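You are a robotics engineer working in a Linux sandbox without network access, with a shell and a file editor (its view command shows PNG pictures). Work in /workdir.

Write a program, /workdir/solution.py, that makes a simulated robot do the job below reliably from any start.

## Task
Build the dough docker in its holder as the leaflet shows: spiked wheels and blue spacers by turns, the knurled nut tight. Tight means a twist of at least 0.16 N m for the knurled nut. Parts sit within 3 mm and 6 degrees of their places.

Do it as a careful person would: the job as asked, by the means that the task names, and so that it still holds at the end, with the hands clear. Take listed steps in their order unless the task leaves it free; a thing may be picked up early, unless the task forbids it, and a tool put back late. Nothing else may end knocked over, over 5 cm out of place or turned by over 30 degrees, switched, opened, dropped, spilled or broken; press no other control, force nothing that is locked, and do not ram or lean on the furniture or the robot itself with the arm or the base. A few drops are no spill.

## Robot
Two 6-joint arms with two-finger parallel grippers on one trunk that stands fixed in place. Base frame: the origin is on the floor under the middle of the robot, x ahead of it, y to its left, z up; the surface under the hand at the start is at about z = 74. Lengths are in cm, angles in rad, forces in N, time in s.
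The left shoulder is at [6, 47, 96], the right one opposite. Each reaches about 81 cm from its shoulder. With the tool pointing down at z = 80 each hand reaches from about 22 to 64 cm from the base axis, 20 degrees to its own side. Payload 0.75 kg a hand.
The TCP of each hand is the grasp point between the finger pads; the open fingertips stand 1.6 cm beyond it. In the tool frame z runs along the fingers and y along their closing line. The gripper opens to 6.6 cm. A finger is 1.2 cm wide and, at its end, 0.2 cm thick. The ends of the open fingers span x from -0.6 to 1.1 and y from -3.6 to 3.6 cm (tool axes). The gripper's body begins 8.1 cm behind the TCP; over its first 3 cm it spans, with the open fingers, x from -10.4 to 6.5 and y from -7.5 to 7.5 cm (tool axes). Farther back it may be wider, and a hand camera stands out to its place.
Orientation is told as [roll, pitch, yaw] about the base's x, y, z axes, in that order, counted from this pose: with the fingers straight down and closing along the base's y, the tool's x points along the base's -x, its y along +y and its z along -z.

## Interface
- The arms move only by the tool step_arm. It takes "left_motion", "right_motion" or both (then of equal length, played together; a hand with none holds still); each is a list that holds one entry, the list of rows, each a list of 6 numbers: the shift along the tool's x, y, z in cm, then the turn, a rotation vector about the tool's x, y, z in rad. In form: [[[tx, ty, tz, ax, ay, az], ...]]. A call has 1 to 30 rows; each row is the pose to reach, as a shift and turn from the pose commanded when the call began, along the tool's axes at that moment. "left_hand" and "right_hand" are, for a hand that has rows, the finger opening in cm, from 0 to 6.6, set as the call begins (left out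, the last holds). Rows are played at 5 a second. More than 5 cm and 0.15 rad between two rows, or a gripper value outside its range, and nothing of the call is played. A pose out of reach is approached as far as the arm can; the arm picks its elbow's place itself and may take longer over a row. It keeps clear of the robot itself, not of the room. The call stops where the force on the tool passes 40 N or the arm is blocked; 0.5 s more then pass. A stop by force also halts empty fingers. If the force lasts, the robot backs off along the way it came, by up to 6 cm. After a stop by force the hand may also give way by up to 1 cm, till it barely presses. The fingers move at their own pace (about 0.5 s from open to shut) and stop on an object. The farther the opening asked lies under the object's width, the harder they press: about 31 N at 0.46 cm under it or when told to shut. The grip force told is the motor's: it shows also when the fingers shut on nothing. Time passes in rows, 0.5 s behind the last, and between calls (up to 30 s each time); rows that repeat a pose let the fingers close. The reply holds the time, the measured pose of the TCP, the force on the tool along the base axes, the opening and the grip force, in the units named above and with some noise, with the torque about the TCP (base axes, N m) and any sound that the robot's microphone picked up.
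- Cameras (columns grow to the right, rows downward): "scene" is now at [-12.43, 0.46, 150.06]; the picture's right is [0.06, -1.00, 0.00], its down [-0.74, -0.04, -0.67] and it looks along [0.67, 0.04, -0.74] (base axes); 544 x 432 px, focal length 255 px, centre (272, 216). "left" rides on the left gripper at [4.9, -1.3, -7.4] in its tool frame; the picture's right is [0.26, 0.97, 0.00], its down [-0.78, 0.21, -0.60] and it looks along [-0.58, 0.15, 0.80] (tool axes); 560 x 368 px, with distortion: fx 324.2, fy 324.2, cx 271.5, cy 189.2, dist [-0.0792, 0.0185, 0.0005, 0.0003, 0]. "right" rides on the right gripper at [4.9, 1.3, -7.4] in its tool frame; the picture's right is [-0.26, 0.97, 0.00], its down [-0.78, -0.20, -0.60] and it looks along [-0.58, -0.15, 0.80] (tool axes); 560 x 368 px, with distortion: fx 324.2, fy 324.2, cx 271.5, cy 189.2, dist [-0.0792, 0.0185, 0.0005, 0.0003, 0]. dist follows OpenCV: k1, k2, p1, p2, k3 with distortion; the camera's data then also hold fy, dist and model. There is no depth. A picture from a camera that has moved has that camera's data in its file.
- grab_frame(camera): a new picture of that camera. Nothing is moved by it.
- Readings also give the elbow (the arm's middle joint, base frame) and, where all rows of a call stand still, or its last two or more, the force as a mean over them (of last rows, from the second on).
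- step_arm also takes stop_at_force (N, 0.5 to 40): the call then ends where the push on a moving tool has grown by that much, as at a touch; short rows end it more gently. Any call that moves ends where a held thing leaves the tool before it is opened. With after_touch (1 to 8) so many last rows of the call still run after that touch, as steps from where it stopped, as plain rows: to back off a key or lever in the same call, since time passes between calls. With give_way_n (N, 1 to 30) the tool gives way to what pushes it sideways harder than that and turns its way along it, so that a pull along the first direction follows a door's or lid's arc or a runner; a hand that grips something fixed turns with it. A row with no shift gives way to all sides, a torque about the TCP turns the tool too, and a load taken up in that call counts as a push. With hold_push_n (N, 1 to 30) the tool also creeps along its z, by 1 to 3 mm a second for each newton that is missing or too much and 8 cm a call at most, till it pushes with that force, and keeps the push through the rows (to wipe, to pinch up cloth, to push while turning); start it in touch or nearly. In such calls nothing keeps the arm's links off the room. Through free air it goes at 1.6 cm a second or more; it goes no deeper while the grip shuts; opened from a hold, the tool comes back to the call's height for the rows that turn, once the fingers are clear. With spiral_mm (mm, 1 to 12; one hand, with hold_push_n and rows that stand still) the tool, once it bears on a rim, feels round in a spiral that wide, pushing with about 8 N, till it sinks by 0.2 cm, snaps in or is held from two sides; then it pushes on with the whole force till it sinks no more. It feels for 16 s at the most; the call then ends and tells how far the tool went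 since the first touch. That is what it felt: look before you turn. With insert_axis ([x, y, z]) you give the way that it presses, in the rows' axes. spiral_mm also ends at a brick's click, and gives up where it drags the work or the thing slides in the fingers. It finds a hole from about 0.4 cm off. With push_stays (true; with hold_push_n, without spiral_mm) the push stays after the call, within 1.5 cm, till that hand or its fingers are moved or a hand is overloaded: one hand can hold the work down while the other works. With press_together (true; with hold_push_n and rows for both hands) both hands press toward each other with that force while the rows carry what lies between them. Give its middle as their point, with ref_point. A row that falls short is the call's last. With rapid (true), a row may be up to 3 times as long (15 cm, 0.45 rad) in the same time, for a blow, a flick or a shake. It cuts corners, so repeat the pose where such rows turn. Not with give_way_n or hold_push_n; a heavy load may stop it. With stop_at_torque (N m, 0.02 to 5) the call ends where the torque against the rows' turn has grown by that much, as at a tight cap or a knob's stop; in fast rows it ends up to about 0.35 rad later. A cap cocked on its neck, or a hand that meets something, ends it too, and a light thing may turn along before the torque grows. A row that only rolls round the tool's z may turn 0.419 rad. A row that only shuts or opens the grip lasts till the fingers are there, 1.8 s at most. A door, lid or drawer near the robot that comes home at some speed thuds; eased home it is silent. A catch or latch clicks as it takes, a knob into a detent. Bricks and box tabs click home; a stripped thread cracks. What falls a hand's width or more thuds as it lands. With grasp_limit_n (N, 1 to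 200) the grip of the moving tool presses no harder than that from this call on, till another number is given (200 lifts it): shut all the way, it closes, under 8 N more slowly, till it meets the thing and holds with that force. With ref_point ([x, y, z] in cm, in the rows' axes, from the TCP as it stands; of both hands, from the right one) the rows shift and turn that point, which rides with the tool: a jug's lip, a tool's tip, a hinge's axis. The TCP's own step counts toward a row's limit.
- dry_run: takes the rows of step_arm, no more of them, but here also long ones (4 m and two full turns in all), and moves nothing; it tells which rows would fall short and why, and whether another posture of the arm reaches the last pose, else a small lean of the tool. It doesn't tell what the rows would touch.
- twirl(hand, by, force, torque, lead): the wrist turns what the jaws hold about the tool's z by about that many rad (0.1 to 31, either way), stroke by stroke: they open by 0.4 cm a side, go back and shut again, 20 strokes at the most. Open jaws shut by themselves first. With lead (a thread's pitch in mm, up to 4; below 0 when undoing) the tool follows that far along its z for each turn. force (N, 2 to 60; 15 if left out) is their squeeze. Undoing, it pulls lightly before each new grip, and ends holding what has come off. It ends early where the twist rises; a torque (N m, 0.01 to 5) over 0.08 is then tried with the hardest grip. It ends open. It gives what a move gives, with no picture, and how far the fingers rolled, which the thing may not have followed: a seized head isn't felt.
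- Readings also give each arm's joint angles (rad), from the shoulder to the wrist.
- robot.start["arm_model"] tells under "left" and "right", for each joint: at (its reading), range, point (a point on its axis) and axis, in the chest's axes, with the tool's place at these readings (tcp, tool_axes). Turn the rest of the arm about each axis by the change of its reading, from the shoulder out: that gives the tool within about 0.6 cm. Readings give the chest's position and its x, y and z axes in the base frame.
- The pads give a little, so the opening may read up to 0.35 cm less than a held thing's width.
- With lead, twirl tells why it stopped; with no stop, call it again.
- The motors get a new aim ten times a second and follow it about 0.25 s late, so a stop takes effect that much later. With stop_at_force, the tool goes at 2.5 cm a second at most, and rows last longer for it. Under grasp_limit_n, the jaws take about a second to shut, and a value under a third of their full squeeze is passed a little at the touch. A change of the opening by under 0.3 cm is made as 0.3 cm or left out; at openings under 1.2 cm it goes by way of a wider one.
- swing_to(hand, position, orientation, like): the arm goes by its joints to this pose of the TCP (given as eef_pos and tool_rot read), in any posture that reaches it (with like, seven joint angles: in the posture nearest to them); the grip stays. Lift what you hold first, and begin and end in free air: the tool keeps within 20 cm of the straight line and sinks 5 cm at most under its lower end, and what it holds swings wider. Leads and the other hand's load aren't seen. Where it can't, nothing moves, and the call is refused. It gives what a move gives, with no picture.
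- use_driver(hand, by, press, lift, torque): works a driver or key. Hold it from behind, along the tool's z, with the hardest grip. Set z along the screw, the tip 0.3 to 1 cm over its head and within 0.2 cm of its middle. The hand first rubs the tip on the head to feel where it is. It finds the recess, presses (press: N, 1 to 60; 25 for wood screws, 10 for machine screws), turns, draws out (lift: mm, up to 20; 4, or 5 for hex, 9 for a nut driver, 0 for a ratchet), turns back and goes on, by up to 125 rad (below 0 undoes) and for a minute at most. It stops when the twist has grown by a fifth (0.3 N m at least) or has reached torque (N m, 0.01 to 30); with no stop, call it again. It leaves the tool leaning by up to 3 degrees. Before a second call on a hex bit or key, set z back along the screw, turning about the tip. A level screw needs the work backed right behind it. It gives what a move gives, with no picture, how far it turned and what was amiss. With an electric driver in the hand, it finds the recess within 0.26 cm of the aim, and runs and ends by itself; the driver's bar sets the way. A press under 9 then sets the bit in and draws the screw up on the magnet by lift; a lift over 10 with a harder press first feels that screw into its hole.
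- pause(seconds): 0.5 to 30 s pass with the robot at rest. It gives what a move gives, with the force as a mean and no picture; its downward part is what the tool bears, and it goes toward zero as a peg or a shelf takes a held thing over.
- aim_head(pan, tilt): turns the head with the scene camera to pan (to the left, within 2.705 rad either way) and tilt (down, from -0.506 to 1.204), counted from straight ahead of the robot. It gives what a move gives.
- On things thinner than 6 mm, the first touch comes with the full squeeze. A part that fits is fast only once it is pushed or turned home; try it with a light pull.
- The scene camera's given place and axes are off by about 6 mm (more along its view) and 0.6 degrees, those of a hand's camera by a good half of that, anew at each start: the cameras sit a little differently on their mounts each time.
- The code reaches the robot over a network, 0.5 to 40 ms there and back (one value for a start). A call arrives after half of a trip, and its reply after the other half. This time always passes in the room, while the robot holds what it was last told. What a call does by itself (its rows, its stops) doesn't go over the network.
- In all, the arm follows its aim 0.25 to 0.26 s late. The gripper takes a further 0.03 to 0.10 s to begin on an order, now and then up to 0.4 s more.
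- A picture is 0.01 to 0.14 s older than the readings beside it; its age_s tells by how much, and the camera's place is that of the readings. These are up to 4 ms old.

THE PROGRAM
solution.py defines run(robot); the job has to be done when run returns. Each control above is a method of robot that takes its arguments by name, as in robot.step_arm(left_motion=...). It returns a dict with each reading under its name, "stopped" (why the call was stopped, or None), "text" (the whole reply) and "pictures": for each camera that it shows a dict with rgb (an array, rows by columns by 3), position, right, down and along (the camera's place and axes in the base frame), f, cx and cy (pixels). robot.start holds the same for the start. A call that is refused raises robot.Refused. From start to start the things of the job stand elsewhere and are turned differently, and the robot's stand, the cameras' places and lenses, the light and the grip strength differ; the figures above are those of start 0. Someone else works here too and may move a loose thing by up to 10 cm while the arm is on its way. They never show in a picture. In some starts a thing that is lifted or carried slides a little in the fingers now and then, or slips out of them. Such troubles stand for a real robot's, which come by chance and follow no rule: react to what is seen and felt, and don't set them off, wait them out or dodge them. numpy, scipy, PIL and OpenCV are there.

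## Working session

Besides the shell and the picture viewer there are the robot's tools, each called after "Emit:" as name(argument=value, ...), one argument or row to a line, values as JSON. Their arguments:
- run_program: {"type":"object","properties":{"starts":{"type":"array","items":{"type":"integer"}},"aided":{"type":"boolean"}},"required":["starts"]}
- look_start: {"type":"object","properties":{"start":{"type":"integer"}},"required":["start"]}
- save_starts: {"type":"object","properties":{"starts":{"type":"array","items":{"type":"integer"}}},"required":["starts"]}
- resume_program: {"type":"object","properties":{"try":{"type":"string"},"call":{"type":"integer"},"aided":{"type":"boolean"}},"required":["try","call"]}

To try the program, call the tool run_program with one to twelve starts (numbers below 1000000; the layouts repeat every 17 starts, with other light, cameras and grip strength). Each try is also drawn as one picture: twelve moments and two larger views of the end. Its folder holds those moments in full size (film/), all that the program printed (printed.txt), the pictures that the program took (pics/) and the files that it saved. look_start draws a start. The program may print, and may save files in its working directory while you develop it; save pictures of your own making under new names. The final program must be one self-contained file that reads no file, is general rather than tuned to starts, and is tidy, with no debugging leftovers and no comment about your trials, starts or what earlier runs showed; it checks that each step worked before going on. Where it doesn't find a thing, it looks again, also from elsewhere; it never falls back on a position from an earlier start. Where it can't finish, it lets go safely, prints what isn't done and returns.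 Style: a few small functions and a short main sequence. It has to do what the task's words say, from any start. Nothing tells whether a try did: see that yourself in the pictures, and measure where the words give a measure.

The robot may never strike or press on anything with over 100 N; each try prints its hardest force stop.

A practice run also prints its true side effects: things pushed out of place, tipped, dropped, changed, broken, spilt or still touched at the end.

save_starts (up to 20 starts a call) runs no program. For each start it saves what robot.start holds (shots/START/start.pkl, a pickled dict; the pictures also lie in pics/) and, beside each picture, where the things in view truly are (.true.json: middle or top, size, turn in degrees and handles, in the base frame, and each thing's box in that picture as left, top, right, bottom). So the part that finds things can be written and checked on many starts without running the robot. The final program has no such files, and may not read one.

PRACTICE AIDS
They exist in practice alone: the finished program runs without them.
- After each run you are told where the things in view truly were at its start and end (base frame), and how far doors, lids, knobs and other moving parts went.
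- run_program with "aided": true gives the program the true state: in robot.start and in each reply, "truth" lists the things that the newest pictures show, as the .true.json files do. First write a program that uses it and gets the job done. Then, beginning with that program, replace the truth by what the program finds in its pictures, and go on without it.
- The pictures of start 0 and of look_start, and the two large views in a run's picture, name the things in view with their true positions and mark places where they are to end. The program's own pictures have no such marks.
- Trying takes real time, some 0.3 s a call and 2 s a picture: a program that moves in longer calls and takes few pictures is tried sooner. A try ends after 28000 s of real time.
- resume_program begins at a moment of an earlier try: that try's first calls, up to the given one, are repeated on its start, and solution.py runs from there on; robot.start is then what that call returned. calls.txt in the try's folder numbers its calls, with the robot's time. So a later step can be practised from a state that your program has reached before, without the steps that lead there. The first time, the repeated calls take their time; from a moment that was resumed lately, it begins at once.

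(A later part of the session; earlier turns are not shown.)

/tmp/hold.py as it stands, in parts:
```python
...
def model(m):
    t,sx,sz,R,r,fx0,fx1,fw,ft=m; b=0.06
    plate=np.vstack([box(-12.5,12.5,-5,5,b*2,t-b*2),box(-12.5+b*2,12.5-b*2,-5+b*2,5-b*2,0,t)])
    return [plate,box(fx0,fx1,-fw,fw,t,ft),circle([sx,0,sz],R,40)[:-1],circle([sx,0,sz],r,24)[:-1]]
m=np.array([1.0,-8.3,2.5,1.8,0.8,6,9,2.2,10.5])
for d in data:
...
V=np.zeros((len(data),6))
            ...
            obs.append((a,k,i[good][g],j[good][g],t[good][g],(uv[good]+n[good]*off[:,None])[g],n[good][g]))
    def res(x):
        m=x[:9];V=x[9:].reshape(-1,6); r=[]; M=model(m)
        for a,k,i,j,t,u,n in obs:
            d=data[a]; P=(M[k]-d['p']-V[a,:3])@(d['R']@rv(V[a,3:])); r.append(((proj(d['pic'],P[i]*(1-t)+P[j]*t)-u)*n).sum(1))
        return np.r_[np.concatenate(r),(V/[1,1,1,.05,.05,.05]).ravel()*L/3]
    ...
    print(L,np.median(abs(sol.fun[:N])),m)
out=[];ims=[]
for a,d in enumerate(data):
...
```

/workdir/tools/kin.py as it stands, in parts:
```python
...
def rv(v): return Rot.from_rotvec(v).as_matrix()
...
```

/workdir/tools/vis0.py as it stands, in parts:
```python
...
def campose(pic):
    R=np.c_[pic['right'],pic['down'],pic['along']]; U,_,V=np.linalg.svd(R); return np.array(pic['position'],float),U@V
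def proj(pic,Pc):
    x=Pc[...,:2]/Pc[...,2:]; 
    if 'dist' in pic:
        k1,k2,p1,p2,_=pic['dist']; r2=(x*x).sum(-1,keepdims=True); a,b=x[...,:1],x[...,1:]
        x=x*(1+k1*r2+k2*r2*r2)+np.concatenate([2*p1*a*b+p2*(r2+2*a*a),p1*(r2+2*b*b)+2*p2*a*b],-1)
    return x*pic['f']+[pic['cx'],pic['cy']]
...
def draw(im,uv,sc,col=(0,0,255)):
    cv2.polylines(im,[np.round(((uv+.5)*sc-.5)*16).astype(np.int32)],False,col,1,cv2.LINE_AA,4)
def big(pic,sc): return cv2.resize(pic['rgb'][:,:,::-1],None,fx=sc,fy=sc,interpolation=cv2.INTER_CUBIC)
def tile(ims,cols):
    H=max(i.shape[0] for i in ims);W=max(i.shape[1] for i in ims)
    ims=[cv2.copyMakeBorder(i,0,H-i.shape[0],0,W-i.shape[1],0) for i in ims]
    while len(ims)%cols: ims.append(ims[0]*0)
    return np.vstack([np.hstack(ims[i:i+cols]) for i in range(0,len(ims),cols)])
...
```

```bash
cd /workdir; python3 - <<'E'
s=open('/tmp/hold.py').read()
a=s.index("    def res(x):"); b=s.index("out=[];ims=[]")
s=s[:a]+'''    for rep in range(4):
        Hm=np.zeros((9,9));gm=np.zeros(9);store=[];allr=[]
        for a,d in enumerate(data):
            ob=[o for o in obs if o[0]==a]
            def res(x):
                M=model(x[:9]); r=[]
                for _,k,i,j,t,u,n in ob:
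                    P=(M[k]-d['p']-x[9:12])@(d['R']@rv(x[12:])); r.append(((proj(d['pic'],P[i]*(1-t)+P[j]*t)-u)*n).sum(1))
                return np.concatenate(r)
            x=np.r_[m,V[a]]; r=res(x); J=np.array([(res(x+e*1e-5)-r)/1e-5 for e in np.eye(15)]).T
            w=1/(1+(r/(L/6))**2); H=J.T@(J*w[:,None]); g=J.T@(w*r); pr=(L/3/np.array([1,1,1,.05,.05,.05]))**2
            Hv=np.linalg.inv(H[9:,9:]+np.diag(pr)); gv=g[9:]+pr*V[a]
            Hm+=H[:9,:9]-H[:9,9:]@Hv@H[9:,:9]; gm+=g[:9]-H[:9,9:]@Hv@gv; store.append((Hv,gv,H[9:,:9])); allr.append(r); d['sd']=np.sqrt(np.diag(Hv))*0.4
        dm=-np.linalg.solve(Hm,gm)*(it>0); m=m+dm
        for a,(Hv,gv,B) in enumerate(store): V[a]-=Hv@(gv+B@dm)
    print(L,np.median(abs(np.concatenate(allr))),m)
print(np.median([d['sd'] for d in data],0))
'''+s[b:]
s=s.replace("m=np.array([1.0,-8.3,2.5,1.8,0.8,6,9,2.2,10.5])","m=np.array([1.0,-7.5,2.6,1.8,0.85,6,8.4,2.2,10.9])")
open('/tmp/hold.py','w').write(s)
E
time python3 /tmp/hold.py; python3 /tmp/err.py | grep -v drot
```

```text
14 0.3962911472646543 [ 1.   -7.5   2.6   1.8   0.85  6.    8.4   2.2  10.9 ]
10 0.2109886183823474 [ 0.829 -7.509  2.41   1.792  0.843  6.045  8.43   2.185 10.681]
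7 0.19822379336937082 [ 0.785 -7.505  2.371  1.792  0.843  6.035  8.43   2.18  10.62 ]
5 0.18658703715436853 [ 0.75  -7.505  2.337  1.791  0.843  6.024  8.433  2.175 10.58 ]
4 0.17972659076440034 [ 0.734 -7.505  2.322  1.791  0.843  6.021  8.44   2.171 10.565]
3 0.1737303721353936 [ 0.717 -7.504  2.307  1.79   0.843  6.02   8.45   2.168 10.55 ]
3 0.17468709485517572 [ 0.717 -7.504  2.306  1.79   0.844  6.019  8.452  2.166 10.551]
[0.042 0.044 0.027 0.002 0.001 0.001]
2 left
joint [0.11 0.19 0.25 0.24 0.14 0.12] [-0.272 -0.094  0.478 -0.005  0.     0.    -0.032  0.015 -0.008  0.062 -0.018  0.008  0.     0.     0.     0.     0.     0.   ]
world [0.18 0.22 0.57 0.17 0.13 0.29] [-0.167  0.028  0.004 -0.001  0.004 -0.005 -0.25  -0.825 -0.605  0.017 -0.059 -0.051  0.     0.     0.     0.     0.     0.   ]
both [0.08 0.1  0.22 0.13 0.11 0.1 ] [-0.364 -0.139  0.473 -0.001  0.006  0.005 -0.024  0.032 -0.015  0.071 -0.019  0.036 -0.583 -0.122  0.63  -0.022  0.004  0.022]
2 right
joint [0.09 0.07 0.04 0.09 0.11 0.08] [ 0.225  0.141  0.22   0.009  0.006  0.005  0.013  0.003  0.007 -0.036 -0.014  0.101  0.     0.     0.     0.     0.     0.   ]
world [0.12 0.1  0.12 0.14 0.08 0.18] [ 0.028  0.512  0.263  0.008 -0.055  0.087 -0.079  0.157 -0.229 -0.016 -0.032  0.023  0.     0.     0.     0.     0.     0.   ]
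both [0.07 0.06 0.06 0.08 0.06 0.04] [ 0.172  0.1    0.427  0.009  0.004  0.003  0.003 -0.002  0.007 -0.03  -0.016  0.096 -0.438  0.119 -0.11  -0.01  -0.001  0.005]
13 left
joint [0.21 0.1  0.2  0.1  0.13 0.12] [ 0.049 -0.031  0.498  0.004  0.002  0.002  0.004 -0.004  0.007 -0.015 -0.003  0.1    0.     0.     0.     0.     0.     0.   ]
world [0.2  0.12 0.16 0.09 0.12 0.14] [ 0.137  0.531  0.544  0.006 -0.066  0.099 -0.101  0.045 -0.022 -0.011  0.013  0.022  0.     0.     0.     0.     0.     0.   ]
both [0.18 0.09 0.16 0.08 0.12 0.1 ] [-0.04  -0.055  0.61   0.006  0.005  0.004 -0.     0.     0.011 -0.003 -0.008  0.119 -0.016  0.034  0.427 -0.013  0.009  0.025]
13 right
joint [0.11 0.47 0.07 0.18 0.15 0.07] [ 0.201  0.042  0.15  -0.001 -0.005 -0.003 -0.006  0.016 -0.026 -0.007  0.051 -0.049  0.     0.     0.     0.     0.     0.   ]
world [0.13 0.48 0.23 0.19 0.13 0.44] [ 0.121 -0.103  0.641  0.     0.004 -0.008  0.098 -0.525  0.291 -0.045  0.01   0.033  0.     0.     0.     0.     0.     0.   ]
both [0.1  0.45 0.06 0.14 0.11 0.06] [ 0.212  0.075  0.01  -0.    -0.001 -0.001  0.003  0.005 -0.016 -0.014  0.048 -0.035  0.434 -0.01  -0.42  -0.002  0.008  0.003]
real	0m9.189s
user	0m9.186s
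sys	0m0.188s
```

```bash
cd /workdir; cat > /tmp/a.py <<'E'
import sys,json; sys.path.insert(0,'tools')
from vis0 import *
# colour statistics per kind + slab edge from scene pictures
rows={}
E=[]
for s in range(17):
    d=pickle.load(open(f'shots/{s}/start.pkl','rb'))
    for cam,pic in d['pictures'].items():
        f=cv2.GaussianBlur(pic['rgb'].astype(np.float32),(0,0),.7); l=np.log(f+6); a=l[...,1]-(l[...,0]+l[...,2])/2; b=l[...,2]-l[...,0]; v=l.mean(2)
        m=(a>0.08)&(f.mean(2)>50); ta,tb,tv=np.median(a[m]),np.median(b[m]),np.median(v[m])
        rows.setdefault(('table',cam=='scene'),[]).append((ta,tb,tv))
        if cam=='scene': continue
        p,R=campose(pic)
        for t in json.load(open(f'shots/{s}/pics/000_{cam}.true.json'))['things']:
            if 'box' not in t or t['name'] in('leaflet','docker frame'): continue
            x0,y0,x1,y1=t['box']
            if min(x0,y0)<2 or x1>557 or y1>365: continue
            sl=np.s_[y0:y1,x0:x1]; cx,cy=(x0+x1)//2,(y0+y1)//2; r=max(2,(x1-x0)//4); sl=np.s_[cy-r:cy+r+1,cx-r:cx+r+1]
            if np.median(v[sl])<tv-1.2: continue
            rows.setdefault((t['name'],0),[]).append((np.median(a[sl])/ta,np.median(b[sl])-tb,np.median(v[sl])-tv))
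for k,r in rows.items(): print(k,len(r),np.percentile(r,[2,25,50,75,98],axis=0).T.round(2).tolist())
E
python3 /tmp/a.py; cat > /tmp/b.py <<'E'
import sys,json; sys.path.insert(0,'tools')
from vis0 import *
D=pickle.load(open('/tmp/true.pkl','rb'))
log=[e for s in (2,13) for side in('left','right') for e in pickle.load(open(f'runs/010_start{s}/log.pkl','rb')) if e['kind']=='pic' and e['side']==side]
ims=[]
for d,e in zip(D,log):
    pic=e['pic']; y=np.linspace(-40,40,81)
    uv=proj(pic,(np.c_[y*0+15,y,y*0+78]-d['p'])@d['R']); z=((np.c_[y*0+15,y,y*0+78]-d['p'])@d['R'])[:,2]
    k=(uv>0).all(1)&(uv<[560,368]).all(1)&(z>5)
    if k.sum()>25 and d['tag']=='holder':
        im=(255*(big(pic,1)/255.)**.5).astype(np.uint8)
        for x,zz,c in ((16,74,(0,0,255)),(16,80,(255,0,0)),(16,86,(0,255,255))):
            draw(im,proj(pic,(np.c_[y*0+x,y,y*0+zz][k]-d['p'])@d['R']),1,c)
        ims.append(im); print(d['p'])
cv2.imwrite('v/a.png',tile(ims[:6],3))
E
python3 /tmp/b.py
```

```text
('table', True) 17 [[0.12, 0.13, 0.13, 0.14, 0.16], [-0.08, -0.02, 0.02, 0.05, 0.11], [4.67, 4.72, 4.81, 4.89, 5.0]]
('table', False) 34 [[0.1, 0.11, 0.13, 0.14, 0.15], [-0.04, -0.01, 0.01, 0.06, 0.11], [4.72, 4.95, 5.06, 5.12, 5.33]]
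('docker holder', 0) 12 [[-0.02, 0.15, 0.21, 0.37, 0.5], [-0.04, -0.01, 0.0, 0.04, 0.05], [-1.09, -0.72, -0.44, -0.42, -0.37]]
('wheel spacer', 0) 29 [[-0.08, 0.09, 0.18, 0.27, 0.4], [0.27, 0.6, 0.7, 0.73, 0.89], [-1.03, -0.79, -0.65, -0.6, -0.49]]
('knurled nut', 0) 8 [[-0.03, 0.09, 0.13, 0.15, 0.2], [-0.05, -0.04, -0.03, -0.03, -0.03], [-0.03, 0.02, 0.05, 0.13, 0.33]]
('spiked wheel', 0) 63 [[0.05, 0.17, 0.24, 0.3, 0.36], [-0.17, -0.15, -0.14, -0.1, -0.01], [0.24, 0.31, 0.34, 0.37, 0.44]]
[45.234 21.988 95.893]
[32.349 17.936 97.106]
[ 44.13   12.675 103.996]
[47.029  9.751 99.05 ]
[ 35.487 -12.264 101.327]
[ 30.24  -17.108  97.49 ]
[ 26.406 -16.123 103.037]
[45.7   21.583 96.52 ]
[33.2   18.578 97.328]
[ 45.352  12.787 104.102]
[47.605  9.229 99.245]
[ 31.914   2.151 108.292]
[ 39.603  -1.761 105.126]
[ 36.952 -13.236 101.705]
[ 31.709 -18.701  98.012]
[ 27.954 -17.724 103.703]
[ 33.336  10.626 103.973]
```

View /workdir/v/a.png

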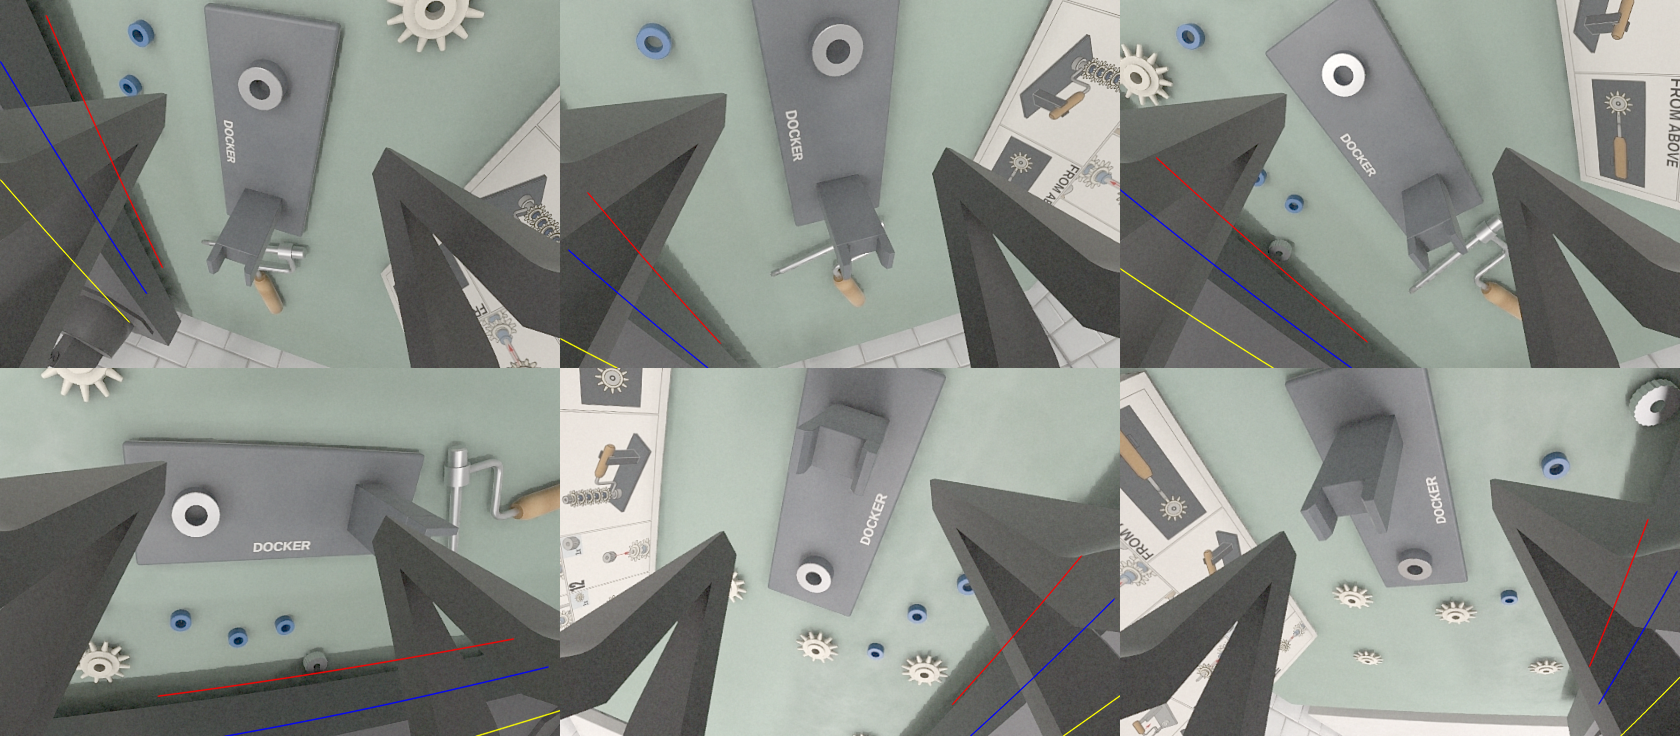

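```bash
cd /workdir; ls; ls tools runs v | head -100; cat tools/kin.py
```

```text
pics
runs
shots
solution.py
start0
tools
v
runs:
002_start1
003_start1
004_start1
005_start1
006_start1
007_start1
008_start1
009_start2
010_start13
010_start2
011_start13
011_start2

tools:
base0.py
base1.py
kin.py
m.py
vis0.py

v:
a.png
b.png
c.png
scenes0.png
scenes1.png
scenes2.png
import numpy as np, cv2, pickle, time
from scipy.spatial.transform import Rotation as Rot
np.set_printoptions(precision=3,suppress=True,linewidth=170)
R0=np.diag([-1.,1,-1])
def rpy(r): return Rot.from_euler('xyz',r).as_matrix()@R0
def rv(v): return Rot.from_rotvec(v).as_matrix()
def Rz(a): c,s=np.cos(a),np.sin(a); return np.array([[c,-s,0],[s,c,0],[0,0,1.]])
def Ry(a): c,s=np.cos(a),np.sin(a); return np.array([[c,0,s],[0,1.,0],[-s,0,c]])
def Rx(a): c,s=np.cos(a),np.sin(a); return np.array([[1.,0,0],[0,c,-s],[0,s,c]])
SH={'left':np.array([6,47,96.]),'right':np.array([6,-47,96.])}
UP=np.array([5.955,0,30.]); FORE=30.; HAND=19.98
LO=np.array([-3.054,-1.815,0.2,-3.054,-1.832,-3.054]); HI=np.array([3.054,1.2217,3.106,3.054,2.199,3.054])
def fk(side,q):
    A=Rz(q[0])@Ry(q[1]); B=A@Ry(q[2]); R=B@Rz(q[3])@Ry(q[4])@Rz(q[5])
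    return SH[side]+A@UP+B[:,2]*FORE+R[:,2]*HAND,R
def ik(side,p,R):
    w=p-R[:,2]*HAND-SH[side]; r=np.hypot(w[0],w[1]); d=np.linalg.norm(w); u=np.linalg.norm(UP); off=np.arctan2(UP[0],UP[2])
    c=(d*d-u*u-FORE**2)/(2*u*FORE)
    if abs(c)>1: return None
    e=np.arccos(c); q0=np.arctan2(w[1],w[0]); q1=np.arctan2(r,w[2])-np.arctan2(FORE*np.sin(e),u+FORE*np.cos(e))-off; q2=e+off
    M=(Rz(q0)@Ry(q1+q2)).T@R
    return np.array([q0,q1,q2,np.arctan2(M[1,2],M[0,2]),np.arccos(np.clip(M[2,2],-1,1)),np.arctan2(M[2,1],-M[2,0])])
def ok(side,p,R,m=0.05):
    q=ik(side,p,R); return q is not None and (q>LO+m).all() and (q<HI-m).all()
def joints(side,r):
    q=np.array(r[side+'_joint angles'])[[0,1,3,4,5,6]]
    return q*([-1,1,1,-1,1,-1] if side=='left' else 1)
LOG=[]
def save():
    pickle.dump(LOG,open('log.pkl','wb'))
class Arm:
    def __init__(s,robot,side):
        s.r=robot; s.side=side; s.last=robot.start
        s.p=np.array(robot.start[side+'_eef_pos'],float); s.R=rpy(robot.start[side+'_tool_rot'])
    def meas(s): return np.array(s.last[s.side+'_eef_pos']), rpy(s.last[s.side+'_tool_rot'])
    def play(s,poses,hand=None,tag=None,**kw):
        rows=[[float(x) for x in np.r_[s.R.T@(p-s.p),Rot.from_matrix(s.R.T@R).as_rotvec()]] for p,R in poses]
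        a={s.side+'_motion':[rows]}
        if hand is not None: a[s.side+'_hand']=hand
        s.last=s.r.step_arm(**a,**kw)
        s.p,s.R=poses[-1]
        LOG.append(dict(kind='move',side=s.side,p=s.p,R=s.R,tag=tag,r={k:v for k,v in s.last.items() if k not in('pictures','text')}))
        if 'out of reach' in s.last['text'] or s.last['stopped']:
            print('!!',s.last['stopped'],[l for l in s.last['text'].split('\n') if 'reach' in l]); s.p,s.R=s.meas()
        return s.last
    def go(s,p,R,hand=None,step=4.,hold=2,**kw):
        p=np.array(p,float); d=p-s.p; v=Rot.from_matrix(s.R.T@R).as_rotvec()
        n=max(1,int(np.ceil(max(np.linalg.norm(d)/step,np.linalg.norm(v)/0.14))))
        poses=[(s.p+d*(i+1)/n,s.R@rv(v*(i+1)/n)) for i in range(n)]
        poses+=[poses[-1]]*min(hold,30-n)
        return s.play(poses,hand,**kw)
    def goj(s,p,R,hand=None,hold=2,**kw):
        a=ik(s.side,s.p,s.R); b=ik(s.side,np.array(p,float),R)
        n=1
        while True:
            poses=[fk(s.side,a+(b-a)*i/n) for i in range(n+1)]
            if all(np.linalg.norm(x[0]-y[0])<4.5 and Rot.from_matrix(x[1].T@y[1]).magnitude()<0.14 for x,y in zip(poses,poses[1:])): break
            n+=1
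        poses=poses[1:]+[poses[-1]]*hold
        for i in range(0,len(poses),30): r=s.play(poses[i:i+30],hand,**kw)
        return r
    def pic(s,tag=None):
        r=s.r.grab_frame(camera=s.side)
        LOG.append(dict(kind='pic',side=s.side,tag=tag,pic=r['pictures'][s.side],truth=r.get('truth'),p=s.p,R=s.R,r={k:v for k,v in s.last.items() if k not in('pictures','text')}))
        return r['pictures'][s.side]
def lean(az,tilt,spin):
    "tool pointing down, tipped by tilt toward azimuth az, spun about its z"
    return Rz(az)@Ry(-tilt)@R0@Rz(spin)
```

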